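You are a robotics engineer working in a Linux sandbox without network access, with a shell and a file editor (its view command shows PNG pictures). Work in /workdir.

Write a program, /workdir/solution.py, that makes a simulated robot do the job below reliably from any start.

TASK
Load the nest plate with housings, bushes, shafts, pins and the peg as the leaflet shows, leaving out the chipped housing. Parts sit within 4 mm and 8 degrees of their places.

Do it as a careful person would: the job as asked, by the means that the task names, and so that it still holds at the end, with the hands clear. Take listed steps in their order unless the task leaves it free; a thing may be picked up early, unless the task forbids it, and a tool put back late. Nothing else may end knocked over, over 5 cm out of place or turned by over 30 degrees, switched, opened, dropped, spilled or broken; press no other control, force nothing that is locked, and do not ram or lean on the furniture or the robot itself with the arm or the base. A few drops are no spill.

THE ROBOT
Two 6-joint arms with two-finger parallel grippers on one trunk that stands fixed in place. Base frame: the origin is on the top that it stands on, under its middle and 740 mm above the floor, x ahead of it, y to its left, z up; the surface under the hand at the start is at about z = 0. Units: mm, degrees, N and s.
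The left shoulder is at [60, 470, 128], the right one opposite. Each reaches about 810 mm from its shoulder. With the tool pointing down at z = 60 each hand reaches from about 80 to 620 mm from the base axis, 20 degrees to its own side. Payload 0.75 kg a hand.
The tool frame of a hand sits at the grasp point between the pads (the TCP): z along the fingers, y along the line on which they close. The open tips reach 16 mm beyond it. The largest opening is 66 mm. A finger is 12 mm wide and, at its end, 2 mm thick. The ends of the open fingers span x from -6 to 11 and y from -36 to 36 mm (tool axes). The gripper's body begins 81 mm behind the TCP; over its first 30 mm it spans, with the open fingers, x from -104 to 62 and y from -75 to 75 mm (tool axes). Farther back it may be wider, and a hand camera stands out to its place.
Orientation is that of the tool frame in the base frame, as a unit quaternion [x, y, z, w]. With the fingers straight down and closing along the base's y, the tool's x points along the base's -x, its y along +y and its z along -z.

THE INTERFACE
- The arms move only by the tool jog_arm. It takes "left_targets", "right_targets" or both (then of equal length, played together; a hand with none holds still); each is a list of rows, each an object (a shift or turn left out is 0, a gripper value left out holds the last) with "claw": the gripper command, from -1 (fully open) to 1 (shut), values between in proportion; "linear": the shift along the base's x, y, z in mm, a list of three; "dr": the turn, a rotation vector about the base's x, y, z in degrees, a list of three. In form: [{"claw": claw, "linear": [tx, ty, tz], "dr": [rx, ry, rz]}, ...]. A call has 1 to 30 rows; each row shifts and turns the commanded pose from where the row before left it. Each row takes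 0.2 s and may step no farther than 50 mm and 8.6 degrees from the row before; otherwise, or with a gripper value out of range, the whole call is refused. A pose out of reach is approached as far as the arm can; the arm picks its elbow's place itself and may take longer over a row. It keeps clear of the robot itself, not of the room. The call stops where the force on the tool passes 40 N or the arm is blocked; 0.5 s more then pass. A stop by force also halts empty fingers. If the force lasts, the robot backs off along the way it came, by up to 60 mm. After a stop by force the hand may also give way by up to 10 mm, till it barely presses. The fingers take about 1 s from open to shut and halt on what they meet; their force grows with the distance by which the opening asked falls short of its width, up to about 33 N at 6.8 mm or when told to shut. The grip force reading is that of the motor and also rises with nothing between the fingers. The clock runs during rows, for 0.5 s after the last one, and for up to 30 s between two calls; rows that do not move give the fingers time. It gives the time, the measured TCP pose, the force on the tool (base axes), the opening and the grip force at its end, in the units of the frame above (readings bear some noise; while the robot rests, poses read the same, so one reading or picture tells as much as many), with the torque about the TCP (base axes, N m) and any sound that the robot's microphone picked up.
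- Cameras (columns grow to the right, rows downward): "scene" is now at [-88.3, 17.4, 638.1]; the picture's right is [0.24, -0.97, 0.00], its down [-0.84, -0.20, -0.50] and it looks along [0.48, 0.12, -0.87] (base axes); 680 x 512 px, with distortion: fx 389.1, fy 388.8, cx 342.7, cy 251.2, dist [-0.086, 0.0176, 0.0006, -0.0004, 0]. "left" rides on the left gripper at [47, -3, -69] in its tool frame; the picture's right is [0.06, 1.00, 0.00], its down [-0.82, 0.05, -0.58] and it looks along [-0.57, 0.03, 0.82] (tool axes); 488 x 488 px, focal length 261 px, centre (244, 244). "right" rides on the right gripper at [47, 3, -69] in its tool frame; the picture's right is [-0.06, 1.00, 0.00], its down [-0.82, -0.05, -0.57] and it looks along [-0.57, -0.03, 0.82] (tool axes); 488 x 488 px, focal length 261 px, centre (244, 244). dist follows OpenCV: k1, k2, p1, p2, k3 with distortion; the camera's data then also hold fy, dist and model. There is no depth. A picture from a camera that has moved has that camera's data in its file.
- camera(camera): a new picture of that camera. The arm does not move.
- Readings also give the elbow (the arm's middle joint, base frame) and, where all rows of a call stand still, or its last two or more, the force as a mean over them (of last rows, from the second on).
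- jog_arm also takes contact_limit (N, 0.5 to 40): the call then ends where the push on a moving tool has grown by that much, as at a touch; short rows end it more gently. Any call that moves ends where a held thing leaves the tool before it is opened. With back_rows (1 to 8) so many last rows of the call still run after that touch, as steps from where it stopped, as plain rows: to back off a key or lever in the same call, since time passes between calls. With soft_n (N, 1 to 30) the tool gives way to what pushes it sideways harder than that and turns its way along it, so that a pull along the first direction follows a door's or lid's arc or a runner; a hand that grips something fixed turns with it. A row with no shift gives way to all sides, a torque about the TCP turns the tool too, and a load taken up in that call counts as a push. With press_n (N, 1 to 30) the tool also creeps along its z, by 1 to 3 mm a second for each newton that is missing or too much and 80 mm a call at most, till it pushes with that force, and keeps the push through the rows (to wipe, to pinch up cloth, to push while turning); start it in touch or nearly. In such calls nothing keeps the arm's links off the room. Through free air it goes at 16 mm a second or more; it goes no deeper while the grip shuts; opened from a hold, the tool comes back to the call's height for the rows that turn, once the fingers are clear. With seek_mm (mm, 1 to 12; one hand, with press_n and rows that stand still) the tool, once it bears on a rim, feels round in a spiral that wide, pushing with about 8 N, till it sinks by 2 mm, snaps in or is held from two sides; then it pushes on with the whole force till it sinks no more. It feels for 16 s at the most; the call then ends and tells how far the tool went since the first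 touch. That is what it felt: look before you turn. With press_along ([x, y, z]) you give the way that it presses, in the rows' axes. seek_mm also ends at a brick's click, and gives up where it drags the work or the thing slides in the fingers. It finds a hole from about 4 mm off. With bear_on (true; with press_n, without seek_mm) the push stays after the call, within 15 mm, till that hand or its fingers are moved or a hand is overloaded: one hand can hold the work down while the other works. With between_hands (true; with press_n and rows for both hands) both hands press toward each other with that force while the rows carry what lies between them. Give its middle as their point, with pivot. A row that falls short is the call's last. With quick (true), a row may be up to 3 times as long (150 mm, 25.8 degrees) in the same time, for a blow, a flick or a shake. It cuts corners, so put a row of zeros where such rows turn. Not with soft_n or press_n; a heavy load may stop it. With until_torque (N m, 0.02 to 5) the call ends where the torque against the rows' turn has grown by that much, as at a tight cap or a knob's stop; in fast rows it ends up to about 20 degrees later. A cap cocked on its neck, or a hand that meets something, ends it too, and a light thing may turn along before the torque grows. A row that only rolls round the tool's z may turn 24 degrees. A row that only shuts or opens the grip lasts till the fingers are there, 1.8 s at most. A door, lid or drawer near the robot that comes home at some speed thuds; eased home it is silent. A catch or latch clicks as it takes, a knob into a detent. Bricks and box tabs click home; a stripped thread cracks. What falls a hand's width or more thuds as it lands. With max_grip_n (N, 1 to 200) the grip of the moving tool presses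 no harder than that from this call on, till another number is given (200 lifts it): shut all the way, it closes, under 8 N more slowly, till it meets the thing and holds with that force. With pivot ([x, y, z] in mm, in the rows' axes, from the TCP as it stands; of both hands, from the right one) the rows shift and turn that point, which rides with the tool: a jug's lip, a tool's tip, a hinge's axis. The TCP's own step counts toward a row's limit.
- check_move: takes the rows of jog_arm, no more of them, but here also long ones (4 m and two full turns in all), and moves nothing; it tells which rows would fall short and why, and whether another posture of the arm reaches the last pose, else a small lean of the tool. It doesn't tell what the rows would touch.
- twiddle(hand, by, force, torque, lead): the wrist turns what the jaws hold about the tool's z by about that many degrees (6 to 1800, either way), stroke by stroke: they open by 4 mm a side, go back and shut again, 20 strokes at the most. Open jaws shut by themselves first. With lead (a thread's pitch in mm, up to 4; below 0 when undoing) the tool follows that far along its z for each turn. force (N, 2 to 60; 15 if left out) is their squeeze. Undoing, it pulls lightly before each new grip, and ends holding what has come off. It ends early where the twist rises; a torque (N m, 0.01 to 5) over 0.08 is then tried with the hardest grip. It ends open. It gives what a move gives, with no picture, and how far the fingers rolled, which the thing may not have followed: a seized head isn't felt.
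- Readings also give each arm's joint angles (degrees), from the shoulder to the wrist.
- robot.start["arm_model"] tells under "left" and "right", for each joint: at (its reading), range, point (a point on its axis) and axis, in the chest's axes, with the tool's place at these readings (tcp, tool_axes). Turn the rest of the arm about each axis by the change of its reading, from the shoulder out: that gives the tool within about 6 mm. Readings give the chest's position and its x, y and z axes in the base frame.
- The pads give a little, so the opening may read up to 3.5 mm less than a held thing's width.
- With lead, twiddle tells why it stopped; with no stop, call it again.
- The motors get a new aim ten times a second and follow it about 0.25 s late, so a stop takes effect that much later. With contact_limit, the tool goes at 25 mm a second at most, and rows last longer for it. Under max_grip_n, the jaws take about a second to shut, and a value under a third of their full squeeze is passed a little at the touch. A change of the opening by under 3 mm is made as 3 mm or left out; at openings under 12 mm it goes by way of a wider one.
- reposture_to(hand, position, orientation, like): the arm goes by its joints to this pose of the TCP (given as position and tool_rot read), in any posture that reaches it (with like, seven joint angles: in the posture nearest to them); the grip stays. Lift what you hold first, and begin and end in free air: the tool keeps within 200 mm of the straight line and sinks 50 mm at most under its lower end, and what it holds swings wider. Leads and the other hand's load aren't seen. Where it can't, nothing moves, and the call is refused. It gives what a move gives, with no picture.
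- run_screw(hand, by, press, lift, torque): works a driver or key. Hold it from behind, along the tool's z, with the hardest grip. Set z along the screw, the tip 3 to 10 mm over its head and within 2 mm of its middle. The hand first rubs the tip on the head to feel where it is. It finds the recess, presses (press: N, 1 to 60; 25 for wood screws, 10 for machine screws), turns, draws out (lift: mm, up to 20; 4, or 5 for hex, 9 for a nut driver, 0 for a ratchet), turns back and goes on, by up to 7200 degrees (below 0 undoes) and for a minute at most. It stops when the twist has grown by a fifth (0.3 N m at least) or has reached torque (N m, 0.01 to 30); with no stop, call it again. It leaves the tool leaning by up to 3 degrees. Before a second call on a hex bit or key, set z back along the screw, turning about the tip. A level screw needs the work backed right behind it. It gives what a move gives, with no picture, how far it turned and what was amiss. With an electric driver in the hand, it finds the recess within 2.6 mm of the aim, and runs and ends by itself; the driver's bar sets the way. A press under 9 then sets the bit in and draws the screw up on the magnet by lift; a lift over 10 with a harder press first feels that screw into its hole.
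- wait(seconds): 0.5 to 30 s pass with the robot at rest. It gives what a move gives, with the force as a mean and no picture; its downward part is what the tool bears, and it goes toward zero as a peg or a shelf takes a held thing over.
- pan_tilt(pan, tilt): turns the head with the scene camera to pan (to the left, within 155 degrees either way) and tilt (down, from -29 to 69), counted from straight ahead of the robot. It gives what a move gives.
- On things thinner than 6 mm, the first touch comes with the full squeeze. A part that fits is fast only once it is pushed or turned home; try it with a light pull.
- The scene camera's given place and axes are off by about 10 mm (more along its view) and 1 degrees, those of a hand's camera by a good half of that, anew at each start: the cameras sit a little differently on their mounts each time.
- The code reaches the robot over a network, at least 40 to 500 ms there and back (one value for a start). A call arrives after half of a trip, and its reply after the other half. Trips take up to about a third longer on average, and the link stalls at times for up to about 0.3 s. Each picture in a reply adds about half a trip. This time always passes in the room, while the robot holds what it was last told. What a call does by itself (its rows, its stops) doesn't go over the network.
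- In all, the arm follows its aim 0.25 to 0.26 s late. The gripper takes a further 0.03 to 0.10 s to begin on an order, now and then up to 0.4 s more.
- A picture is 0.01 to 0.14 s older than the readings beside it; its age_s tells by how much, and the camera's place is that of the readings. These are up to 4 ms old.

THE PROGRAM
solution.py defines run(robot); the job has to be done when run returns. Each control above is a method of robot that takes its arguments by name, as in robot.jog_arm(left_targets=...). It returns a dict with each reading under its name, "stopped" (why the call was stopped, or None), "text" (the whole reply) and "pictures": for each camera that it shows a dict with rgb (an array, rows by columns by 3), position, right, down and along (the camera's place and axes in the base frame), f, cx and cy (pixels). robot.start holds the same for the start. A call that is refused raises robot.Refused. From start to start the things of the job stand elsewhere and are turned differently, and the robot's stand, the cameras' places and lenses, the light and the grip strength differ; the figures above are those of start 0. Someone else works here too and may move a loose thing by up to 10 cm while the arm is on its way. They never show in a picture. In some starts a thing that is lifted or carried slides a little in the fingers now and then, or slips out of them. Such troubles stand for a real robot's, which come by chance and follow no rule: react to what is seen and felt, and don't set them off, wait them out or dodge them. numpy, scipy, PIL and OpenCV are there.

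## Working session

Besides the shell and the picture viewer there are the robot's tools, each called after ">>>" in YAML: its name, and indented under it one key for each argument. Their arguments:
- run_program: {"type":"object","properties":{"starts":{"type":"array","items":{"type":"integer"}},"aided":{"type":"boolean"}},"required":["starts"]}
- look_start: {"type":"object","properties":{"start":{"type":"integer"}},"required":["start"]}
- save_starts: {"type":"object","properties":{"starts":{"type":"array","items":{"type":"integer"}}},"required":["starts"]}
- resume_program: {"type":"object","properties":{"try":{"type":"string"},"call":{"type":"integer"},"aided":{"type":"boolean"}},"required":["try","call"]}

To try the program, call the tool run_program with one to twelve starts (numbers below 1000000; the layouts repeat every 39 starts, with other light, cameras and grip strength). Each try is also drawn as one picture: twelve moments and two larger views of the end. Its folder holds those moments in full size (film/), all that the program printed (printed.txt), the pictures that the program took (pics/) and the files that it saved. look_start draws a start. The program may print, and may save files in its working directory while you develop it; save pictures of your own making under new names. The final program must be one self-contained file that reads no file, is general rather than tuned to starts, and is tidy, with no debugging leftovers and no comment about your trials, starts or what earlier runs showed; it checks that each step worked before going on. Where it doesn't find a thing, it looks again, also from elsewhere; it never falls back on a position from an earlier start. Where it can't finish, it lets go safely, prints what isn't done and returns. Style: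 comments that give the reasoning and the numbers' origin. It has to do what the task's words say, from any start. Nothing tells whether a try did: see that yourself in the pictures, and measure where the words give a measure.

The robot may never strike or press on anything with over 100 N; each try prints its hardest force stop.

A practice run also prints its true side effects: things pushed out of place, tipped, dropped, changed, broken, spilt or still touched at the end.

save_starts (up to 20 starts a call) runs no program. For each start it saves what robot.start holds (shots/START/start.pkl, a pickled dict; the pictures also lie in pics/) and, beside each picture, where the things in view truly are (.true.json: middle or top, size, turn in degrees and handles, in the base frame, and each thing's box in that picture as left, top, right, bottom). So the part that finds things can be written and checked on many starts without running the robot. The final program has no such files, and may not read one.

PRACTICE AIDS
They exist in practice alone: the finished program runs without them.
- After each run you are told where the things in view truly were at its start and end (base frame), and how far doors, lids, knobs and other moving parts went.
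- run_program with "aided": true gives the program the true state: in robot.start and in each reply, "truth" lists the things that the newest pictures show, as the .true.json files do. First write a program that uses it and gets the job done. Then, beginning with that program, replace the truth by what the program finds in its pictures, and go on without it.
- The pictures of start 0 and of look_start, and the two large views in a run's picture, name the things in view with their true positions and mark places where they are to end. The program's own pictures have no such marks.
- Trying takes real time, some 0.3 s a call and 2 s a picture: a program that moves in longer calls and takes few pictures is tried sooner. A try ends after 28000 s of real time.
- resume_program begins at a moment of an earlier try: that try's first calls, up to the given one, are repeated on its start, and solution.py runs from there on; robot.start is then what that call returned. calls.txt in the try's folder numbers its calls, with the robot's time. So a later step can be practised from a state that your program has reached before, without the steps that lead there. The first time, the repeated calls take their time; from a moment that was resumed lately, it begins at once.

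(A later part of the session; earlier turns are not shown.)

```bash
cd /workdir && cat src/30_view.py src/40_shapes.py
```

```text
# ---------------------------------------------------------------- pictures

# Hue, its tolerance (degrees) and least saturation of the coloured things, after white balance.
TINTS = {"green": (155, 28, 0.30), "blue": (234, 26, 0.28), "brass": (44, 13, 0.42), "orange": (18, 13, 0.48)}
# What changes across an edge, going outward: it gets lighter, the tint ends, or anything at all.
LIGHTER, TINT_ENDS, ANY = range(3)


def ramp(value, low, high):
    return np.clip((value - low) / (high - low), 0, 1)


def sample(image, pixels):
    """Image values at an array of pixel positions."""
    flat = pixels.reshape(-1, 2).T[::-1]
    planes = [map_coordinates(plane, flat, order=1, mode="nearest") for plane in np.atleast_3d(image).transpose(2, 0, 1)]
    return np.stack(planes, -1).reshape(pixels.shape[:-1] + image.shape[2:])


class View:
    """A picture with the true pose of its camera and a mask of what is hidden in it."""

    def __init__(self, picture, frame):
        self.frame = frame
        self.focal = np.array([picture["f"], picture.get("fy", picture["f"])])
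        self.centre = np.array([picture["cx"], picture["cy"]])
        self.distortion = np.array(picture.get("dist", np.zeros(5)), float)
        rgb = picture["rgb"].astype(np.float32)
        # The bench is grey, and lighter than plate and fingers: it sets colour and brightness.
        pixels = grid(np.arange(0, rgb.shape[1], 6), np.arange(0, rgb.shape[0], 6), [0])[:, :2].astype(int)
        near = (abs(self.on_level(pixels, 0)[:, :2] - [280, 0]) < [300, 560]).all(1)
        coarse = rgb[pixels[:, 1], pixels[:, 0]][near if near.mean() > 0.2 else slice(None)]
        level = coarse.mean(1)
        grey = (level > np.percentile(level, 45)) & (np.ptp(coarse, axis=1) < 0.3 * level)
        gain = np.float32(128 / np.median(coarse[grey] if grey.any() else coarse + 1, axis=0))
        self.rgb, self.glare = rgb * gain, min(0.72, 0.95 * gain.min())
        self.hsv = cv2.cvtColor(cv2.GaussianBlur(self.rgb, (0, 0), 0.7) / 255, cv2.COLOR_RGB2HSV)
        self.hidden, self.tints = np.zeros(rgb.shape[:2], np.uint8), {}

    @property
    def eye(self):
        return self.frame[:3, 3]

    def project(self, points):
        local = (np.asarray(points, float) - self.eye) @ self.frame[:3, :3]
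        flat = local[..., :2] / np.maximum(local[..., 2:], 1.0)
        if self.distortion.any():
            k1, k2, p1, p2, k3 = self.distortion
            x, y = flat[..., 0], flat[..., 1]
            r = np.minimum(x * x + y * y, 4.0)
            gain = 1 + r * (k1 + r * (k2 + r * k3))
            flat = np.stack([x * gain + 2 * p1 * x * y + p2 * (r + 2 * x * x),
                             y * gain + p1 * (r + 2 * y * y) + 2 * p2 * x * y], -1)
        return flat * self.focal + self.centre

    def on_level(self, pixels, height):
        """Where the pixels' rays meet a level plane; far off for rays that don't."""
        flat = cv2.undistortPoints(((np.reshape(pixels, (-1, 1, 2)) - self.centre) / self.focal),
                                   np.eye(3), self.distortion)[:, 0]
        rays = np.c_[flat, np.ones(len(flat))] @ self.frame[:3, :3].T
        return self.eye + rays * ((height - self.eye[2]) / np.minimum(rays[:, 2:], -1e-3))

    def shows(self, pixels):
        size = np.array(self.hidden.shape[::-1])
        index = np.clip(pixels, 0, size - 1).round().astype(int)
        inside = ((pixels > 3) & (pixels < size - 4)).all(-1)
        return inside & (self.hidden[index[..., 1], index[..., 0]] == 0)

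    def hide(self, bodies, margin=2):
        """Mask convex bodies, each given by points in the base frame."""
        for points in bodies:
            points = points[(points - self.eye) @ self.frame[:3, 2] > 4]
            if len(points) > 2:
                hull = cv2.convexHull(self.project(points).round().astype(np.int32))
                cv2.fillConvexPoly(self.hidden, hull, 1)
                cv2.polylines(self.hidden, [hull], True, 1, 2 * margin + 1)

    def without(self, bodies, margin=2):
        """A copy of this view in which those bodies are masked as well."""
        view = copy.copy(self)
        view.hidden = self.hidden.copy()
        view.hide(bodies, margin)
        return view

    def tint(self, name):
        """How surely each pixel has that colour, from 0 to 1."""
        if name not in self.tints:
            hue, saturation, value = self.hsv.transpose(2, 0, 1)
            if name == "dark":
                share = ramp(value, 0.27, 0.21) * (1 - self.tint("blue")) * (1 - self.tint("green"))
            elif name == "steel":
                share = ramp(value, 0.29, 0.37) * ramp(saturation, 0.45, 0.3)
            else:
                middle, tolerance, least = TINTS[name]
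                share = (ramp(abs(wrapped(hue - middle)), tolerance + 3, tolerance - 3)
                         * ramp(saturation, least - 0.08, least + 0.08) * ramp(value, 0.05, 0.09))
            if name == "brass":
                # Polished brass may glare white. Unlike paper and floor, such a patch has brass along its border.
                patches, count = label(value > self.glare)
                borders = (maximum_filter(patches, 7) * (patches == 0)).ravel()
                brassy = np.bincount(borders, share.ravel(), count + 1) > 0.15 * np.bincount(borders, None, count + 1)
                share = np.maximum(share, brassy[patches] & (patches > 0))
            self.tints[name] = share.astype(np.float32)
        return self.tints[name]

    def edges_near(self, pixels, normals, kinds, reach, tint):
        """Offset along its normal and strength of the best edge within reach of each pixel."""
        steps = np.arange(-reach - 2.5, reach + 2.6, 0.5)
        line = pixels[:, None] + normals[:, None] * steps[:, None]
        slope = 2 * gaussian_filter1d(sample(self.rgb, line), 1.3, axis=1, order=1, mode="nearest")
        response = np.sqrt((slope ** 2).mean(2))
        response[kinds == LIGHTER] = slope[kinds == LIGHTER].mean(2)
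        peak = (response >= np.roll(response, 1, 1)) & (response > np.roll(response, -1, 1))
        worth = response * peak * (abs(steps) <= reach)
        if tint:
            share = sample(self.tint(tint), line)
            ends = np.clip(np.roll(share, 4, 1) - np.roll(share, -5, 1), 0, 1)
            worth = np.where((kinds == TINT_ENDS)[:, None], worth * ends, worth)
        # The root keeps a strong edge at the end of the reach from outbidding a fair one close by.
        best = (np.sqrt(np.maximum(worth, 0)) * np.exp(-0.5 * (steps / reach) ** 2)).argmax(1).clip(1, len(steps) - 2)
        rows = np.arange(len(best))
        a, b, c = (response[rows, best + k] for k in (-1, 0, 1))
        return steps[best] + 0.25 * np.clip((a - c) / np.minimum(a - 2 * b + c, -1e-6), -2, 2), worth[rows, best]


def best_match(view, pattern, guess, ranges):
    """The pose on the bench, within ranges (x, y, yaw) of a guess, where a light and dark pattern fits best.

    Returns it with its correlation. A coarse search is followed by one four times as fine.
    """
    points, light = pattern
    brightness, best = cv2.GaussianBlur(np.minimum(view.rgb.mean(2), 220), (0, 0), 1.5), (guess, -1.0)
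    for ranges, steps in ((ranges, (16, 16, 8)), ((16, 16, 8), (4, 4, 2))):
        xs, ys, yaws = (np.arange(-reach, reach + 1, step) for reach, step in zip(ranges, steps))
        middles = grid(xs, ys, [0]) + best[0][:3, 3] * [1, 1, 0]
        for yaw in yaws + yaw_of(best[0]):
            pixels = view.project(middles[:, None] + points @ about_z(yaw).T)
            seen = view.shows(pixels)
            columns, rows = (pixels * seen[..., None]).round().astype(int).transpose(2, 0, 1)
            count = seen.sum(1, keepdims=True) + 1e-9
            a, b = ((value - (value * seen).sum(1, keepdims=True) / count) * seen
                    for value in (brightness[rows, columns], light))
            scores = (a * b).sum(1) / np.sqrt((a * a).sum(1) * (b * b).sum(1) + 1e-9) * ramp(seen.mean(1), 0.2, 0.6)
            if scores.max() > best[1]:
                best = standing(*middles[scores.argmax()], yaw), scores.max()
    return best


def normals_of(view, frame, points, tangents):
    """Picture normals of a contour; they point outward if it runs anticlockwise seen from above."""
    along = view.project(placed(frame, points + 0.3 * tangents)) - view.project(placed(frame, points))
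    return along[:, ::-1] * [-1, 1] / (np.linalg.norm(along, axis=1, keepdims=True) + 1e-9)


Fit = collections.namedtuple("Fit", "frame support count")


def fit(views, shape, guess, spread, reaches=(7, 4, 2.5, 2), pivot=pose()):
    """Pull a shape's edges onto those of one or more pictures.

    spread tells how far the guess may be off along and about the axes of pivot, a pose in the
    shape's frame. support is the share of the count visible edge points that found an edge.
    """
    # Blur and glare make a part look a little stouter or slimmer. That is fitted too, lest it be taken for depth.
    prior, step = np.diag(1 / np.square(np.r_[spread, shape.swell])), np.zeros(7)

    def frame_at(change):
        return nudged(guess @ pivot, change[:6]) @ inverse(pivot)

    def matched(view, reach):
        """For each edge point: its distance from the picture's edge, that edge's strength, and seven slopes."""
        def pixels_at(change):
            return view.project(placed(frame_at(change), points * (1 + change[6] / 100 * (1 - UP))))

        points, normals, kinds = shape.edges(view, frame_at(step))
        pixels = pixels_at(step)
        offsets, strength = view.edges_near(pixels, normals, kinds, reach, shape.tint)
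        slopes = [((pixels_at(step + 0.01 * axis) - pixels) * normals).sum(1) / 0.01 for axis in np.eye(7)]
        seen = view.shows(pixels) & view.shows(pixels + 2 * normals) & view.shows(pixels - 2 * normals)
        return np.stack([-offsets, strength, *slopes], 1)[seen]

    for reach in reaches:
        table = np.vstack([matched(view, reach) for view in views])
        if len(table) < 8:
            return Fit(guess, 0.0, 0)
        miss, strength, slopes = table[:, 0], table[:, 1], table[:, 2:]
        # Neighbouring points err alike, so a long outline counts as 60 points of 0.5 pixels' scatter.
        trust = ramp(strength, 1.0, 5.0) * 4 * min(1.0, 60 * len(views) / len(table))
        for scale in np.array([0.7, 0.5, 0.35, 0.25, 0.25]) * reach:
            weighted = slopes.T * trust / (1 + (miss / scale) ** 2) ** 2
            change = -np.linalg.solve(weighted @ slopes + prior, weighted @ miss + prior @ step)
            step, miss = step + change, miss + slopes @ change
    return Fit(frame_at(step), float(np.mean((abs(miss) < 1.1) & (strength > 2))), len(table))


def best_fit(views, shape, guesses, *settings):
    return max((fit(views, shape, guess, *settings) for guess in guesses), key=lambda found: found.support)


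# ---------------------------------------------------------------- shapes
# All sizes were measured in calibrated close-ups. A part's origin is the middle of its foot.


def circle(radius, height, count=40):
    angles = np.linspace(0, 2 * np.pi, count, endpoint=False)
    return np.c_[radius * np.cos(angles), radius * np.sin(angles), np.full(count, height)]


def barrel(radius, low, high, bevel_low=0.0, bevel_high=0.0):
    return np.vstack([circle(radius - bevel_low, low), circle(radius, low + bevel_low),
                      circle(radius, high - bevel_high), circle(radius - bevel_high, high)])


def slab(length, width, high, corner):
    ring = circle(corner, 0.0, 24) @ about_z(7.5).T
    ring[:, :2] += np.sign(ring[:, :2]) * [length / 2 - corner, width / 2 - corner]
    return np.vstack([ring, ring + high * UP])


def finger_bodies(opening):
    """The two fingers as convex bodies in the tool frame: wedges from the tips back to their rail."""
    wedge = np.array([[-1, 0, 15.5], [9.6, 0, 15.5], [-1, 2, 15.5], [9.6, 2, 15.5], [25, 0, -25], [19, 22, -30],
                      [-14, 0, -40], [-14, 22, -40], [25, 0, -45], [25, 40, -45],
                      [-20, 0, -75], [-20, 45, -75], [25, 0, -75], [25, 45, -75]])
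    return [(wedge + [0, opening / 2, 0]) * [1, sign, 1] for sign in (1, -1)]


def within_hull(hull, pixels, margin):
    sides = np.roll(hull, -1, 0) - hull
    outward = sides[:, ::-1] * [1, -1] / (np.linalg.norm(sides, axis=1, keepdims=True) + 1e-9)
    return (((pixels[:, None] - hull) * outward).sum(2) < margin).all(1)


class Shape:
    """A part as convex bodies, whose joint outline is its silhouette, and rims seen on its ends."""

    swell = 2.5  # per cent

    def __init__(self, tint, bodies, rims):
        self.tint, self.bodies, self.rims = tint, bodies, rims

    def bodies_at(self, frame):
        return [placed(frame, body) for body in self.bodies]

    def above(self, height):
        """What shows of the part when it stands in a hole up to that height."""
        return Shape(self.tint, [np.maximum(body, [-np.inf, -np.inf, height]) for body in self.bodies], self.rims)

    def edges(self, view, frame):
        outlines = []
        for body in self.bodies:
            pixels = view.project(placed(frame, body))
            order = cv2.convexHull(pixels.astype(np.float32), returnPoints=False)[:, 0]
            outlines.append((body[order], pixels[order]))
        pieces = []
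        for corners, hull in outlines:
            sides = np.roll(hull, -1, 0) - hull
            lengths = np.linalg.norm(sides, axis=1) + 1e-9
            ends = np.cumsum(lengths)
            marks = np.linspace(0, ends[-1], int(np.clip(ends[-1] / 3, 16, 110)), endpoint=False)
            side = np.searchsorted(ends, marks, "right")
            share = 1 - (ends[side] - marks) / lengths[side]
            points = corners[side] + (np.roll(corners, -1, 0) - corners)[side] * share[:, None]
            pixels = view.project(placed(frame, points))
            free = np.ones(len(points), bool)
            for _, other in outlines:
                if other is not hull:
                    free &= ~within_hull(other, pixels, 0.3)
            normals = sides[side, ::-1] * [1, -1] / lengths[side, None]
            pieces.append((points[free], normals[free], np.full(free.sum(), TINT_ENDS if self.tint else ANY)))
        eye = placed(inverse(frame), view.eye)
        low, high = self.bodies[0][:, 2].min(), self.bodies[-1][:, 2].max()
        for radius, height in self.rims:
            if eye[2] > high + 8 if height > (low + high) / 2 else eye[2] < low - 8:
                points = circle(radius, height, int(np.clip(2 * radius * view.focal[0] / np.linalg.norm(eye), 10, 40)))
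                pieces.append((points, normals_of(view, frame, points, np.cross(UP, points) / radius),
                               np.full(len(points), ANY)))
        return [np.concatenate(column) for column in zip(*pieces)]


class Fingertips:
    """The outline of the two open fingers' ends, in the tool frame."""

    tint, swell = None, 0.01

    def edges(self, view, frame):
        line = np.array([[-2.7, 0, 5], [-0.9, 0, 15.4], [9.6, 0, 15.4], [12.6, 8, 0]]) + [0, OPEN / 2, 0]
        sides = [(a, b) for path in (line[::-1], line * [1, -1, 1]) for a, b in zip(path, path[1:])]
        points = np.vstack([np.linspace(a, b, 12)[1:-1] for a, b in sides])
        tangents = np.repeat([(b - a) / np.linalg.norm(b - a) for a, b in sides], 10, axis=0)
        return points, normals_of(view, frame, points, tangents), np.full(len(points), LIGHTER)


class Socket:
    """The light rim of the READY socket; its origin is in the middle of the mouth."""

    tint, swell = None, 2.5

    def edges(self, view, frame):
        points = np.vstack([circle(12.45, 0.0), circle(7.4, -0.4)])
        tangents = np.cross(UP, points) / np.repeat([-12.45, 7.4], 40)[:, None]
        return points, normals_of(view, frame, points, tangents), np.full(len(points), LIGHTER)


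class Plate:
    """The nest plate. Its origin is on its top, amid the pockets; x points to row A, y to column 1."""

    tint, swell = None, 0.01
    TOP, DEPTH = 16.0, 1.8
    POCKET = np.array([50.9, 60.9])
    NESTS = {row + column: np.array([x, y, 0.0]) for row, x in (("A", 43.15), ("B", -43.15))
             for column, y in (("1", 85.4), ("2", 0.0), ("3", -85.4))}
    SOCKET = np.array([42.8, -159.2, 16.0])
    CORNERS = np.array([[89.7, 138.0, 0], [-89.7, 138.0, 0], [-89.7, -191.5, 0], [89.7, -191.5, 0]])

    def __init__(self, empty=tuple(NESTS)):
        self.empty = empty

    def edges(self, view, frame):
        eye = placed(inverse(frame), view.eye)
        points, tangents = [], []
        for name in self.empty:
            corners = self.NESTS[name] + np.c_[self.POCKET / 2 * [[1, 1], [1, -1], [-1, -1], [-1, 1]], np.zeros(4)]
            for a, b in zip(corners, np.roll(corners, -1, 0)):
                # Where the eye sees a pocket's wall, the light floor begins at the wall's foot.
                sunk = self.DEPTH * (np.cross(b - a, UP) @ (eye - a) > 0)
                points += list(np.linspace(a, b, 10)[1:-1] - sunk * UP)
                tangents += [b - a] * 8
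        for a, b in zip(self.CORNERS, np.roll(self.CORNERS, -1, 0)):
            # The near sides show a striped flank; only the far ones stand clean against the bench.
            if np.cross(b - a, UP) @ (eye - a) < 0:
                points += list(np.linspace(a, b, 24)[2:-2])
                tangents += [b - a] * 20
        points, tangents = np.reshape(points, (-1, 3)), np.reshape(tangents, (-1, 3))
        tangents = tangents / np.linalg.norm(tangents, axis=1, keepdims=True)
        return points, normals_of(view, frame, points, tangents), np.full(len(points), LIGHTER)

    @classmethod
    def pattern(cls):
        """Points of the top and whether they are light: the pockets' floors are, the rest is dark."""
        points = grid(np.arange(-84, 85, 12), np.arange(-182, 134, 13), [0])
        light = [(abs(points - middle)[:, :2] < cls.POCKET / 2).all(1) for middle in cls.NESTS.values()]
        return points + cls.TOP * UP, np.any(light, axis=0)


# The leaflet is an A3 sheet that leans back until its top is 265 mm high; x runs up the sheet.
LEAFLET, LEAFLET_LEAN = np.array([297.0, 420.0]), pose(rotation=about_y(-63.2))


def leaflet_pattern():
    """Points and whether they are light: the gutters between the 3 x 3 figures are, these and the surround not."""
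    points = grid(np.arange(-21, 320, 11), np.arange(-231, 232, 11), [0])
    up, across = points[:, 0], points[:, 1]
    beyond = np.maximum(abs(up - LEAFLET[0] / 2) - LEAFLET[0] / 2, abs(across) - LEAFLET[1] / 2)
    from_figure = np.maximum(abs(wrapped(across, 135)) / 55, abs(wrapped(up - 46, 87)) / 34)
    light = (beyond < -3) & (up < 270) & (from_figure > 1)
    sure = light | (beyond > 5) | ((up < 270) & (from_figure < 0.5))
    return placed(LEAFLET_LEAN, points[sure]), light[sure]


# grip: the height on the part where the pads take it. width: what lies between them there.
# period: the turn after which the part looks the same, or 0 if it is round. count: how many there are.
Kind = collections.namedtuple("Kind", "name tint shape height grip width period count")
FLANGE = slab(57.8, 47.8, 4.7, 8)
GREEN = Kind("green housing", "green", Shape("green", [FLANGE, barrel(20.3, 4.7, 20, 0, 1)], [(13.2, 18.6), (12.9, 0)]),
             20, 16, 40.6, 180, 4)
BLUE = Kind("blue housing", "blue", Shape("blue", [FLANGE, barrel(18.3, 4.7, 23, 0, 1.3)], [(13.5, 21), (13.5, 0)]),
            23, 17, 36.6, 180, 3)
BUSH = Kind("bush", "brass", Shape("brass", [barrel(12.4, 0, 14.4, 0.7), barrel(17, 14.4, 22, 0, 0.55)], [(9, 21.3), (8.6, 0)]),
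            22, 19, 34, 0, 3)
# Near the plate a bush's flank mirrors other colours; only its top still looks like itself.
BUSH_TOP = Shape(None, [barrel(17, 21.4, 22, 0, 0.55)], [])
SHAFT = Kind("shaft", "dark", Shape(None, [barrel(8, 0, 66, 1.2, 1.2)], []), 66, 39, 16, 0, 3)
PIN = Kind("pin", None, Shape(None, [barrel(12.5, 0, 57, 0.8, 1.5)], [(11.3, 56.8), (11.3, 0.2)]), 57, 34, 25, 0, 3)
PEG = Kind("peg", "orange", Shape("orange", [barrel(6.7, 0, 14.7, 0.9), barrel(10.9, 14.7, 34, 1.5, 1.5)], []),
           34, 25, 21.8, 0, 1)
REVERSIBLE = (SHAFT, PIN)  # both ends are alike
# The shafts' rack and the peg's stand only have to be kept clear of. The rack is as yellow as brass.
RACK = Kind("rack", "brass", Shape("brass", [slab(170, 100, 20, 1)], []), 20, 0, 100, 180, 1)
RACK_HOLES = grid([-56, 0, 56], [-25, 25], [0])
STAND = Kind("stand", "dark", Shape(None, [slab(50, 40, 14, 1)], []), 14, 0, 40, 180, 1)
```

```bash
cd /workdir && cat src/50_room.py src/60_calibration.py src/65_finding.py
```

```text
# ---------------------------------------------------------------- keeping clear

# Solid from its top down, over a rectangle of these half sides that is widened by the radius.
Obstacle = collections.namedtuple("Obstacle", "frame half radius top")

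# The head's pole with its foot, and each arm's base plate and turret.
ROBOT = [Obstacle(pose(), (0, 0), 30, 700), Obstacle(pose(), (0, 0), 54, 90)] + [
    Obstacle(standing(*shoulder[:2]), (0, 0), radius, top)
    for shoulder in SHOULDERS.values() for radius, top in ((122, 25), (80, 220))]
ROBOT_BODIES = [placed(part.frame, barrel(part.radius, 0, min(part.top, 500))) for part in ROBOT]
# Behind the fingers: their rail, the hand camera, the camera block opposite, and the wrist.
GRIPPER = np.vstack([grid([-30, -10, 10, 30], np.linspace(-75, 75, 8), [-81, -111]),
                     grid([43, 62], [-15, 0, 15], [-75, -97]),
                     grid([-108, -90, -74, -58], [-25, 0, 25], [-98, -125, -150]),
                     grid([-45, 0, 45], [-45, 0, 45], [-140, -175, -210, -245])])
# Nothing on the bench or the loaded plate is higher than 78 mm; the rest is for the arm's sag.
OVER_ALL = 92.0


def gripper_points(opening):
    """Points all over the gripper, in the tool frame."""
    corners = np.array(finger_bodies(opening))
    edges = np.linspace(corners[:, [0, 1, 2, 3]], corners[:, [6, 4, 7, 5]], 6).reshape(-1, 3)
    return np.vstack([edges, corners.reshape(-1, 3), GRIPPER])


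def clearance(points, obstacles):
    """The least distance of any of the points from any of the obstacles."""
    frames, halves, radii, tops = map(np.array, zip(*obstacles))
    local = (points - frames[:, None, :3, 3]) @ frames[:, :3, :3]
    aside = np.linalg.norm(np.maximum(abs(local[..., :2]) - halves[:, None], 0), axis=2) - radii[:, None]
    return np.hypot(np.maximum(aside, 0), np.maximum(local[..., 2] - tops[:, None], 0)).min()


def strain(arm, tool):
    """How awkward a pose is: 0 when easy, infinite near the joints' ends or with the arm almost straight."""
    joints = arm.joints_for(tool)
    if (joints < JOINT_LOW + [5, 5, 33, 5, 120, 12]).any() or (joints > JOINT_HIGH - [5, 5, 15, 5, 5, 12]).any():
        return np.inf
    return (max(0, 65 - joints[2]) / 15) ** 2 + (joints[5] / 100) ** 2 + (joints[3] / 40) ** 2


def passable(arm, tool):
    """Near a straight elbow or wrist the joints would have to race to follow the rows."""
    joints = arm.joints_for(tool)
    return joints[2] > 25 and joints[4] > 8 and abs(joints[3]) < 130


def polar(arm, tool):
    """A tool pose as radius, bearing and height about the shoulder, heading from that bearing, and tilt."""
    offset, heading = tool[:3, 3] - arm.shoulder, heading_of(tool)
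    tilt = bearing([-tool[2, 2], tool[:3, 2] @ about_z(heading)[:, 0]])
    return np.array([np.hypot(*offset[:2]), bearing(offset), tool[2, 3], wrapped(heading - bearing(offset)), tilt])


def from_polar(arm, radius, angle, height, heading, tilt):
    return hand_pose(np.r_[(arm.shoulder + radius * about_z(angle)[:, 0])[:2], height], angle + heading, tilt)


def route(arm, goal, points, obstacles):
    """Poses from here to the goal, in an arc round the shoulder; drawn in, raised or untilted if need be."""
    start, end = polar(arm, arm.tool), polar(arm, goal)
    # Where it is tight at either end, the way between need be no roomier.
    wanted = np.clip(min(clearance(placed(tool, points), obstacles) for tool in (arm.tool, goal)) - 2, 1, 25)
    ways = []
    for rise, radius, tilt in itertools.product((0, 60, 200), (np.inf, 420, 300), (1, 0)):
        corners = np.array([start, start, end, end])
        corners[1:3, 0] = np.minimum(corners[1:3, 0], radius)
        corners[1:3, 2] += rise
        corners[1:3, 4] *= tilt
        poses = [from_polar(arm, *stop) for a, b in zip(corners, corners[1:]) if (a != b).any()
                 for stop in np.linspace(a, b, 31)[1:]] + [goal]
        rooms = np.array([clearance(placed(tool, points), obstacles) for tool in poses])
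        # A hand that starts in touch with something has a few steps to get clear.
        room, smooth = rooms[min((rooms > 0).argmax(), 4):].min(), all(passable(arm, tool) for tool in poses)
        if room > 0:
            ways.append((smooth, room, poses))
        if smooth and room >= wanted:
            break
    if not ways:
        raise Setback(f"the {arm.side} hand has no free way")
    return [arm.tool] + max(ways, key=lambda way: way[:2])[2]


def wall_behind(view, leaflet):
    """The pegboard, as an obstacle. Its raised lower edge is the longest, strongest line behind the leaflet."""
    # The stand's base plate is 193 mm deep, and the sheet hides the bench up to 330 mm to either side.
    depths, across = np.arange(190, 460, 4), np.r_[-560:-329:10, 330:561:10]
    best = 4.0, leaflet @ standing(193, 0)
    for yaw in range(-12, 13):
        frame = leaflet @ standing(0, 0, 0, yaw)
        pixels = view.project(placed(frame, grid(depths, across, [0]))).reshape(len(depths), -1, 2)
        steps = abs(np.diff(sample(view.rgb, pixels).mean(2), axis=0)) * view.shows(pixels[1:])
        line = np.percentile(steps, 40, axis=1)
        if line.max() > best[0]:
            # Seen from the head, that edge lies up to 35 mm behind the board's face.
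            best = line.max(), frame @ standing(depths[line.argmax()] - 35, 0)
    return Obstacle(best[1] @ standing(500, 0), (500, 2000), 0, 2000)


# ---------------------------------------------------------------- calibration

# How far the joints' readings (degrees) and a hand camera's mount (mm, degrees) may be off.
ARM_SPREAD = np.array([2.5, 2.5, 2.5, 2.5, 2.5, 2.5, 6, 6, 6, 0.6, 0.6, 0.6])
# Viewpoints round the plate: swing from the line to the shoulder, distance from the plate, height.
VIEWPOINTS = [(0, 100, 240), (65, 70, 150), (0, 230, 140), (-65, 70, 150), (0, 10, 190)]

# The pose, in a hand camera's frame, of the plate or of the hand's own fingertips, with points seen on it.
Sighting = collections.namedtuple("Sighting", "arm joints of_plate seen points")


def facing(arm, spot, swing, distance, height, obstacles):
    """A pose from which the hand camera sees a spot, moved toward or from the shoulder until it is free and in reach."""
    inward = np.r_[(arm.shoulder - spot)[:2], 0] / np.linalg.norm((arm.shoulder - spot)[:2])
    for retreat in sorted(range(480, -161, -20), key=abs):
        away = distance * about_z(swing) @ inward + retreat * inward
        # Close to the shoulder the hand has to go beyond the spot and look back under itself.
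        sense = 1 if away @ inward > -0.5 * np.linalg.norm(away) else -1
        # The camera is 47 mm behind and 68 mm above the TCP; 26 degrees from the fingers' way it sees past them.
        dip = bearing([height + 68, sense * np.linalg.norm(away) + 47])
        tool = hand_pose(np.r_[(spot + away)[:2], height], bearing(-sense * away), np.clip(dip - 26, -35, 30))
        if dip > -20 and strain(arm, tool) < 4 and clearance(placed(tool, gripper_points(OPEN)), obstacles) > 35:
            return tool
    return None


def sighting_of(arm, view, shape, found):
    if found.support < 0.75 or found.count < 50:
        return []
    points = shape.edges(view, found.frame)[0]
    points = points[view.shows(view.project(placed(found.frame, points)))]
    return [Sighting(arm, arm.joints, isinstance(shape, Plate), inverse(view.frame) @ found.frame,
                     points[::len(points) // 16])]


def sight_plate(arm, view, plate):
    """Measure the plate with a hand camera whose pose may still be several centimetres and degrees off."""
    guess, _ = best_match(view, Plate.pattern(), plate, (64, 64, 8))
    found = fit([view], Plate(), shifted(guess, Plate.TOP * UP), [15, 15, 15, 4, 4, 4], (14, 10, 7, 4, 2.5, 2))
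    return sighting_of(arm, view, Plate(), found)


def sight_fingertips(arm, view):
    """The plate fixes the camera's mount to about 2 mm; the fingertips in its picture do the rest."""
    view.hidden[:] = 0
    found = fit([view], Fingertips(), arm.tool, [2, 2, 2, 0.3, 0.3, 0.3], (10, 6, 3, 2))
    return sighting_of(arm, view, Fingertips(), found)


def calibrate(arms, sightings, plate):
    """Set the arms' errors so that all sightings agree on one level plate, and return that plate's pose."""
    def unpack(x):
        return standing(x[0], x[1], Plate.TOP, x[2]), dict(zip(arms, x[3:].reshape(-1, 12)))

    def misses(x):
        frame, errors = unpack(x)
        rows = [(x - start)[:3] / [20, 20, 3], (x[3:].reshape(-1, 12) / ARM_SPREAD).ravel()]
        for arm, joints, of_plate, seen, points in sightings:
            thing = frame if of_plate else forward(arm.shoulder, joints + errors[arm][:6])
            rays = placed(inverse(arm.camera_at(joints, errors[arm])) @ thing, points), placed(seen, points)
            # A ray is good to about 1/400 rad, the rounding of the joints' readings included.
            rows.append(400 * np.subtract(*(ray / np.linalg.norm(ray, axis=1, keepdims=True) for ray in rays)).ravel())
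        return np.concatenate(rows)

    start = np.r_[plate[:2, 3], yaw_of(plate), np.ravel([arm.errors for arm in arms])]
    frame, errors = unpack(least_squares(misses, start, loss="soft_l1", f_scale=3).x)
    for arm in arms:
        arm.errors = errors[arm]
    return frame


# ---------------------------------------------------------------- finding parts

SURE = 0.52  # real parts rate above this, stains and shadows below
FALLEN = 9.0  # a part that leans less is righted by the closing fingers


def share_of(view, tint, pixels):
    seen = view.shows(pixels)
    return (sample(view.tint(tint), pixels) * seen).sum() / max(seen.sum(), 1)


def visible(view, bodies):
    """The share of the bodies' corners that the picture shows."""
    return view.shows(view.project(np.vstack(bodies))).mean()


def slopes_of(image, blur):
    return blur * np.stack([gaussian_filter(image, blur, order) for order in ((0, 1), (1, 0))], -1)


def alignment(view, slopes, shape, frame, shifts=np.zeros(3), count=60):
    """How much more a picture changes across a part's outline than along it: 0 for grain, up to 1.

    It is worked out for each of an array of small shifts of the part.
    """
    points, normals, _ = shape.edges(view, frame)
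    thin = slice(None, None, 1 + len(points) // count)
    pixels, normals = view.project(shifts[..., None, :] + placed(frame, points[thin])), normals[thin]
    seen = view.shows(pixels)
    columns, rows = np.moveaxis((pixels * seen[..., None]).round().astype(int), -1, 0)
    slope = slopes[rows, columns]
    lead = abs((slope * normals).sum(-1)) - abs((slope * normals[:, ::-1] * [1, -1]).sum(-1))
    return (np.clip(lead / 2, -1, 1) * seen).sum(-1) / np.maximum(seen.sum(-1), 0.8 * len(normals))


def seeds(view, kind, tint, rests, xs, ys):
    """Poses on a grid where the picture looks like a part in one of those rest poses, the likeliest first."""
    spots = grid(xs, ys, [0]).reshape(len(xs), len(ys), 3)
    scores = np.zeros((len(rests), len(xs), len(ys)))
    if tint:
        pixels = view.project(spots + placed(rests[0], kind.height / 2 * UP))
        # A bore shows the bench, and would push the peak off the middle.
        patches = binary_fill_holes((sample(view.tint(tint), pixels) > 0.5) & view.shows(pixels))
        scores[0], least = gaussian_filter(1.0 * patches, max(kind.width, kind.height / 2) / 3 / (xs[1] - xs[0])), 0.2
    else:
        # Bare steel is as grey as the bench; only its outline tells. That changes little within a tile.
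        distance = np.linalg.norm(spots.mean((0, 1)) - view.eye)
        slopes, least = slopes_of(view.rgb.mean(2), np.clip(1.5 * view.focal[0] / distance, 1, 2.5)), 0.28
        for i, j in itertools.product(range(0, len(xs), 16), range(0, len(ys), 16)):
            tile = spots[i:i + 16, j:j + 16]
            if view.shows(view.project(tile)).any():
                middle = tile.mean((0, 1))
                scores[:, i:i + 16, j:j + 16] = [
                    alignment(view, slopes, kind.shape, shifted(rest, middle), tile - middle) for rest in rests]
    score = scores.max(0)
    peaks = np.argwhere((score == maximum_filter(score, 9)) & (score > least))
    return [shifted(rests[scores[:, i, j].argmax()], spots[i, j]) for i, j in sorted(peaks, key=lambda at: -score[tuple(at)])]


def rating(view, kind, shape, found):
    """How surely a fit shows that kind of part, from 0 to 1."""
    if found.count < 12:
        return 0.0
    points, normals, _ = shape.edges(view, found.frame)
    outline = view.project(placed(found.frame, points))
    inner = np.vstack([(body - body.mean(0)) * 0.75 + body.mean(0) for body in shape.bodies_at(found.frame)])
    if kind.tint:
        coloured = share_of(view, kind.tint, view.project(inner)) - share_of(view, kind.tint, outline + 3 * normals) / 2
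        return found.support * ramp(coloured, 0.15, 0.45) * ramp(visible(view, [inner]), 0.25, 0.6)
    # Steel is grey all over, and stands on the bench, not in front of the lighter floor.
    _, saturation, value = sample(view.hsv, view.project(inner)).T
    steel = np.mean((saturation < 0.3) & (value > 0.17))
    around = np.percentile(sample(view.hsv, outline + 4 * normals)[:, 2], 40)
    return (alignment(view, slopes_of(view.rgb.mean(2), 1.0), shape, found.frame, count=500)
            * ramp(steel, 0.6, 0.9) * ramp(around, 0.7, 0.6))


def measure(view, kind, shape, guess, yaws=(0,)):
    """Fit a part that rests near a guess, turned by one of the yaws; returns its pose and rating."""
    scale = view.focal[0] / np.linalg.norm(guess[:3, 3] - view.eye)
    reaches = np.maximum(np.array([7, 4, 2.5, 1.5, 1]) * scale, [4, 3, 2.5, 2, 2])
    spread = [8, 8, 0.3, 0.05, 0.05, 15 if kind.period or lean_of(guess) > FALLEN else 0.01]
    found = best_fit([view], shape, [guess @ standing(0, 0, 0, yaw) for yaw in yaws], spread, reaches,
                     pose(kind.height / 2 * UP, guess[:3, :3].T))
    return found.frame, rating(view, kind, shape, found)


def centred(kind, middle, rotation):
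    return pose(middle, rotation) @ pose(-kind.height / 2 * UP)


def upside_down(kind, frame):
    return frame @ pose(kind.height * UP, about_y(180))


def attitudes(kind):
    """Rotations of a part, close enough together for a fit to get from the nearest to the true one."""
    if kind in REVERSIBLE:
        leans = [(0, 1), (20, 8), (40, 12), (58, 20), (74, 24), (90, 24)]
    else:
        leans = [(0, 1), (30, 8), (70, 12), (95, 12), (120, 12), (150, 8), (180, 1)]
    return [about_z(toward) @ about_y(lean) @ about_z(yaw) for lean, count in leans
            for toward in np.arange(count) * 360 / count for yaw in range(0, kind.period or 1, 30 if count == 1 else 90)]


def locate(views, kind, spot, floor):
    """A part in any pose within 170 mm of a spot, as pictures from several sides agree on it, with its rating.

    floor gives the height of what lies under a point. Each picture suggests rays; along these all
    attitudes are tried in all pictures, the best are fitted, and the winner's neighbourhood is tried again.
    """
    shape, (xs, ys) = kind.shape, (np.arange(-170, 170, 3.0) + middle for middle in spot[:2])
    slopes = [slopes_of(20 * view.tint(shape.tint) if shape.tint else view.rgb.mean(2), 2.0) for view in views]

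    def sunk(frame):
        return floor(placed(frame, kind.height / 2 * UP)) - np.vstack(shape.bodies_at(frame))[:, 2].min()

    def filled(view, frame):
        """Clutter has outlines too, but not the part's colour within them."""
        core = np.vstack([circle(kind.width / 5, height, 6) for height in np.linspace(0.15, 0.85, 5) * kind.height])
        return 1.0 if shape.tint else share_of(view, kind.tint or "steel", view.project(placed(frame, core)))

    def starts_among(middles):
        shifts = middles - middles.mean(0)
        for rotation in attitudes(kind):
            frame = centred(kind, middles.mean(0), rotation)
            scores = sum(alignment(view, slope, shape, frame, shifts, 30) for view, slope in zip(views, slopes))
            scores *= shifts[:, 2] > sunk(frame) - 7
            yield scores.max(), shifted(frame, shifts[scores.argmax()])

    def fitted(starts):
        for _, start in sorted(starts, key=lambda pair: -pair[0])[:16]:
            found = fit(views, shape, start, [5, 5, 5, 15, 15, 25 if kind.period else 0.01], (8, 6, 4, 2.5, 2),
                        pose(kind.height / 2 * UP))
            weights = np.array([visible(view, shape.bodies_at(found.frame)) for view in views])
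            ratings = [rating(view, kind, shape, found) * ramp(filled(view, found.frame), 0.1, 0.5) for view in views]
            sureness = weights @ ratings / max(weights.sum(), 1.2) * ramp(found.support, 0.4, 0.65)
            yield found.frame, sureness * (sunk(found.frame) < 5)

    rests = [centred(kind, (floor(spot) + kind.width / 2 + 4) * UP, about_z(yaw) @ about_y(90))
             for yaw in range(0, 180, 15)] + [pose(floor(spot) * UP)]
    starts, near, wide = [], np.arange(-6, 7, 3), np.arange(-12, 13, 3)
    for view, tint in itertools.product(views, {kind.tint, shape.tint}):
        likely = [seed for seed in seeds(view, kind, tint, rests, xs, ys) if tint or filled(view, seed) > 0.55]
        for seed in likely[:2 if tint else 4]:
            pixel = view.project(placed(seed, kind.height / 2 * UP))
            ray = np.array([view.on_level(pixel, height) for height in np.arange(8, 66, 4)])
            starts += starts_among((ray + grid(near, near, [0])).reshape(-1, 3))
    best = max(fitted(starts), key=lambda pair: pair[1], default=(pose(), 0.0))
    if best[1] > 0:
        again = fitted(starts_among(placed(best[0], kind.height / 2 * UP) + grid(wide, wide, wide)))
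        best = max(best, *again, key=lambda pair: pair[1])
    return best


def flange_corners(view, frame):
    """For each corner of a green housing: is it there? None where the boss or something else hides it.

    The chip takes all beyond 25 mm from the middle, so the points lie 30 to 32 mm out, round the screw hole.
    """
    view = view.without([placed(frame, GREEN.shape.bodies[1])])
    patch = np.array([[26.5, 16.5, 4.7], [25.8, 18.5, 4.7], [24.5, 20.2, 4.7], [22.5, 21.3, 4.7], [24, 19, 4.7]])
    corners = []
    for signs in ([1, 1, 1], [1, -1, 1], [-1, -1, 1], [-1, 1, 1]):
        pixels = view.project(placed(frame, patch * signs))
        share = share_of(view, "green", pixels)
        corners.append(None if view.shows(pixels).sum() < 3 or 0.3 < share < 0.55 else share > 0.5)
    return corners


class Thing:
    """A part with its pose, how sure and from how far it was seen, and the seat that it fills, if any."""

    def __init__(self, kind, frame, rating, distance):
        self.kind, self.frame, self.rating, self.distance = kind, frame, rating, distance
        self.seat, self.setbacks = None, 0
        self.astray = False  # True if it does not simply stand on the bench or in the rack
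        self.seen_round = False  # True if its pose was found in pictures from several sides
        self.whole = None if kind is GREEN else True  # None: not yet inspected

    @property
    def middle(self):
        return placed(self.frame, self.kind.height / 2 * UP)

    @property
    def bodies(self):
        return self.kind.shape.bodies_at(self.frame)

    @property
    def obstacles(self):
        if self.kind in (RACK, STAND):
            return [Obstacle(self.frame, self.kind.shape.bodies[0][:, :2].max(0), 0, self.kind.height)]
        return [Obstacle(standing(*body.mean(0)[:2]), (0, 0),
                         np.linalg.norm((body - body.mean(0))[:, :2], axis=1).max(), body[:, 2].max())
                for body in self.bodies]


class Bench:
    """What is known of the bench: plate, leaflet, pegboard and loose things."""

    def __init__(self, plate, leaflet, wall):
        self.plate, self.leaflet, self.wall, self.things = plate, leaflet, wall, []
        self.mirages = []  # what seemed to be there from afar, and was not from close by

    @property
    def plate_obstacle(self):
        return Obstacle(self.plate @ pose(Plate.CORNERS.mean(0)), np.ptp(Plate.CORNERS[:, :2], axis=0) / 2, 0, 0)

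    @property
    def fixtures(self):
        sheet = Obstacle(self.leaflet @ LEAFLET_LEAN @ standing(LEAFLET[0] / 2, 0), LEAFLET / 2, 10, 10)
        return ROBOT + [self.wall, sheet, self.plate_obstacle]

    def obstacles(self, *excepted):
        return self.fixtures + [obstacle for thing in self.things if thing not in excepted
                                for obstacle in thing.obstacles]

    def loose(self, kind):
        return [thing for thing in self.things if thing.kind is kind and not thing.seat]

    def in_nest(self, nest):
        return [thing for thing in self.things if nest and thing.seat == nest]

    def floor(self, spot):
        return (Plate.TOP - Plate.DEPTH) * (clearance(spot[None] * [1, 1, 0], [self.plate_obstacle]) == 0)

    def resting(self, kind, frame):
        """A part's pose lowered or raised onto what lies under it, and the shape that shows of it there."""
        spot = frame[None, :3, 3] * [1, 1, 0]
        if kind is SHAFT and any(clearance(spot, rack.obstacles) == 0 for rack in self.loose(RACK)):
            # The rack's holes are 15 mm deep.
            return shifted(frame, (5 - frame[2, 3]) * UP), kind.shape.above(15)
        return shifted(frame, -frame[2, 3] * UP), kind.shape

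    def masked(self, view, kind):
        """The view without what could be mistaken for that kind of part."""
        bodies = [placed(self.leaflet @ LEAFLET_LEAN, grid([-6, 303], [-216, 216], [0]))]
        if kind.tint in ("dark", None):
            bodies += ROBOT_BODIES
        if kind.tint == "dark":
            bodies.append(placed(self.plate, np.vstack([Plate.CORNERS, Plate.CORNERS - Plate.TOP * UP])))
        for thing in self.things:
            alike = thing.kind.tint == kind.tint or (kind.tint in ("dark", None) and thing.kind.tint)
            if thing.seat or thing.astray or (thing.kind is not kind and alike and (thing.kind is not RACK or kind is BUSH)):
                bodies += [] if (kind, thing.kind) == (RACK, BUSH) else thing.bodies
        return view.without(bodies, 1)

    def scan(self, view, middle, reach):
        """Bring the loose things within reach of a spot up to date with a picture."""
        xs, ys = (np.arange(-half, half, 3.0) + centre for centre, half in zip(middle, np.broadcast_to(reach, 2)))
        for kind in (RACK, GREEN, BLUE, BUSH, PEG, SHAFT, STAND, PIN):
            clean, confirmed = self.masked(view, kind), []
            for thing in self.loose(kind):
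                if (abs(thing.frame[:2, 3] - middle[:2]) < reach).all() and not thing.astray:
                    start, shape = self.resting(kind, thing.frame)
                    frame, sureness = measure(clean, kind, shape, start)
                    self.enter(clean, kind, frame, sureness, confirmed)
                    close = np.linalg.norm(frame[:3, 3] - view.eye) < max(thing.distance - 100, 300)
                    if sureness < 0.35 and close and visible(clean, thing.bodies) > 0.9:
                        thing.rating = 0.0
                        self.mirages.append(thing)
            holes = [pose(hole) for rack in self.loose(RACK) for hole in placed(rack.frame, RACK_HOLES)
                     if kind is SHAFT and (abs(hole[:2] - middle[:2]) < reach).all()]
            for seed in holes + seeds(clean, kind, kind.tint, [pose()], xs, ys)[:30]:
                start, shape = self.resting(kind, seed)
                fresh = all(apart(start, thing.frame) > kind.width / 2 + 8 for thing in confirmed)
                in_reach = min(apart(start, pose(shoulder)) for shoulder in SHOULDERS.values()) < 760
                if fresh and in_reach and clearance(start[None, :3, 3] + UP, self.fixtures) > 8:
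                    yaws = range(0, 180, 30) if kind.period else (0,)
                    self.enter(clean, kind, *measure(clean, kind, shape, start, yaws), confirmed)
            # Where more turn up than there are, those seen worst and from afar are the false ones.
            ranked = sorted((thing for thing in self.things if thing.kind is kind),
                            key=lambda thing: (not thing.seat, not thing.astray, thing.distance / 2500 - thing.rating))
            self.things = [thing for thing in self.things if thing.rating > 0 and thing not in ranked[kind.count:]]

    def find_astray(self, views, kind, spot):
        """The likeliest part of that kind near a spot that is not yet known, in whatever pose."""
        known = [body for thing in self.things for body in thing.bodies
                 if thing.kind is kind or (kind, thing.kind) == (BUSH, RACK)]
        known += ROBOT_BODIES + [placed(self.leaflet @ LEAFLET_LEAN, grid([6, 303], [-216, 216], [0]))]
        frame, sureness = locate([view.without(known, 1) for view in views], kind, spot, self.floor)
        thing = Thing(kind, frame, sureness, np.linalg.norm(frame[:3, 3] - views[0].eye))
        thing.astray, thing.seen_round = lean_of(frame) > 5 or frame[2, 3] > 3, True
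        if not thing.astray:
            thing.frame = standing(*thing.middle[:2], 0, yaw_of(frame))
        return thing

    def enter(self, view, kind, frame, rating, confirmed):
        """Add a measured part, or update the known one at that place unless that was seen much better."""
        distance = np.linalg.norm(frame[:3, 3] - view.eye)
        refuted = any(other.kind is kind and apart(other.frame, frame) < 20 for other in self.mirages)
        if rating < SURE or (refuted and distance > 300):
            return
        same = [thing for thing in self.loose(kind) if apart(thing.frame, frame) < max(25, 0.8 * kind.width)]
        if not same:
            same = [Thing(kind, frame, rating, distance)]
            self.things += same
        thing = min(same, key=lambda other: apart(other.frame, frame))
        if distance < thing.distance + 80 and rating > thing.rating - 0.3 * (thing not in confirmed) and not thing.astray:
            thing.frame, thing.rating, thing.distance = frame, rating, distance
        confirmed.append(thing)
```

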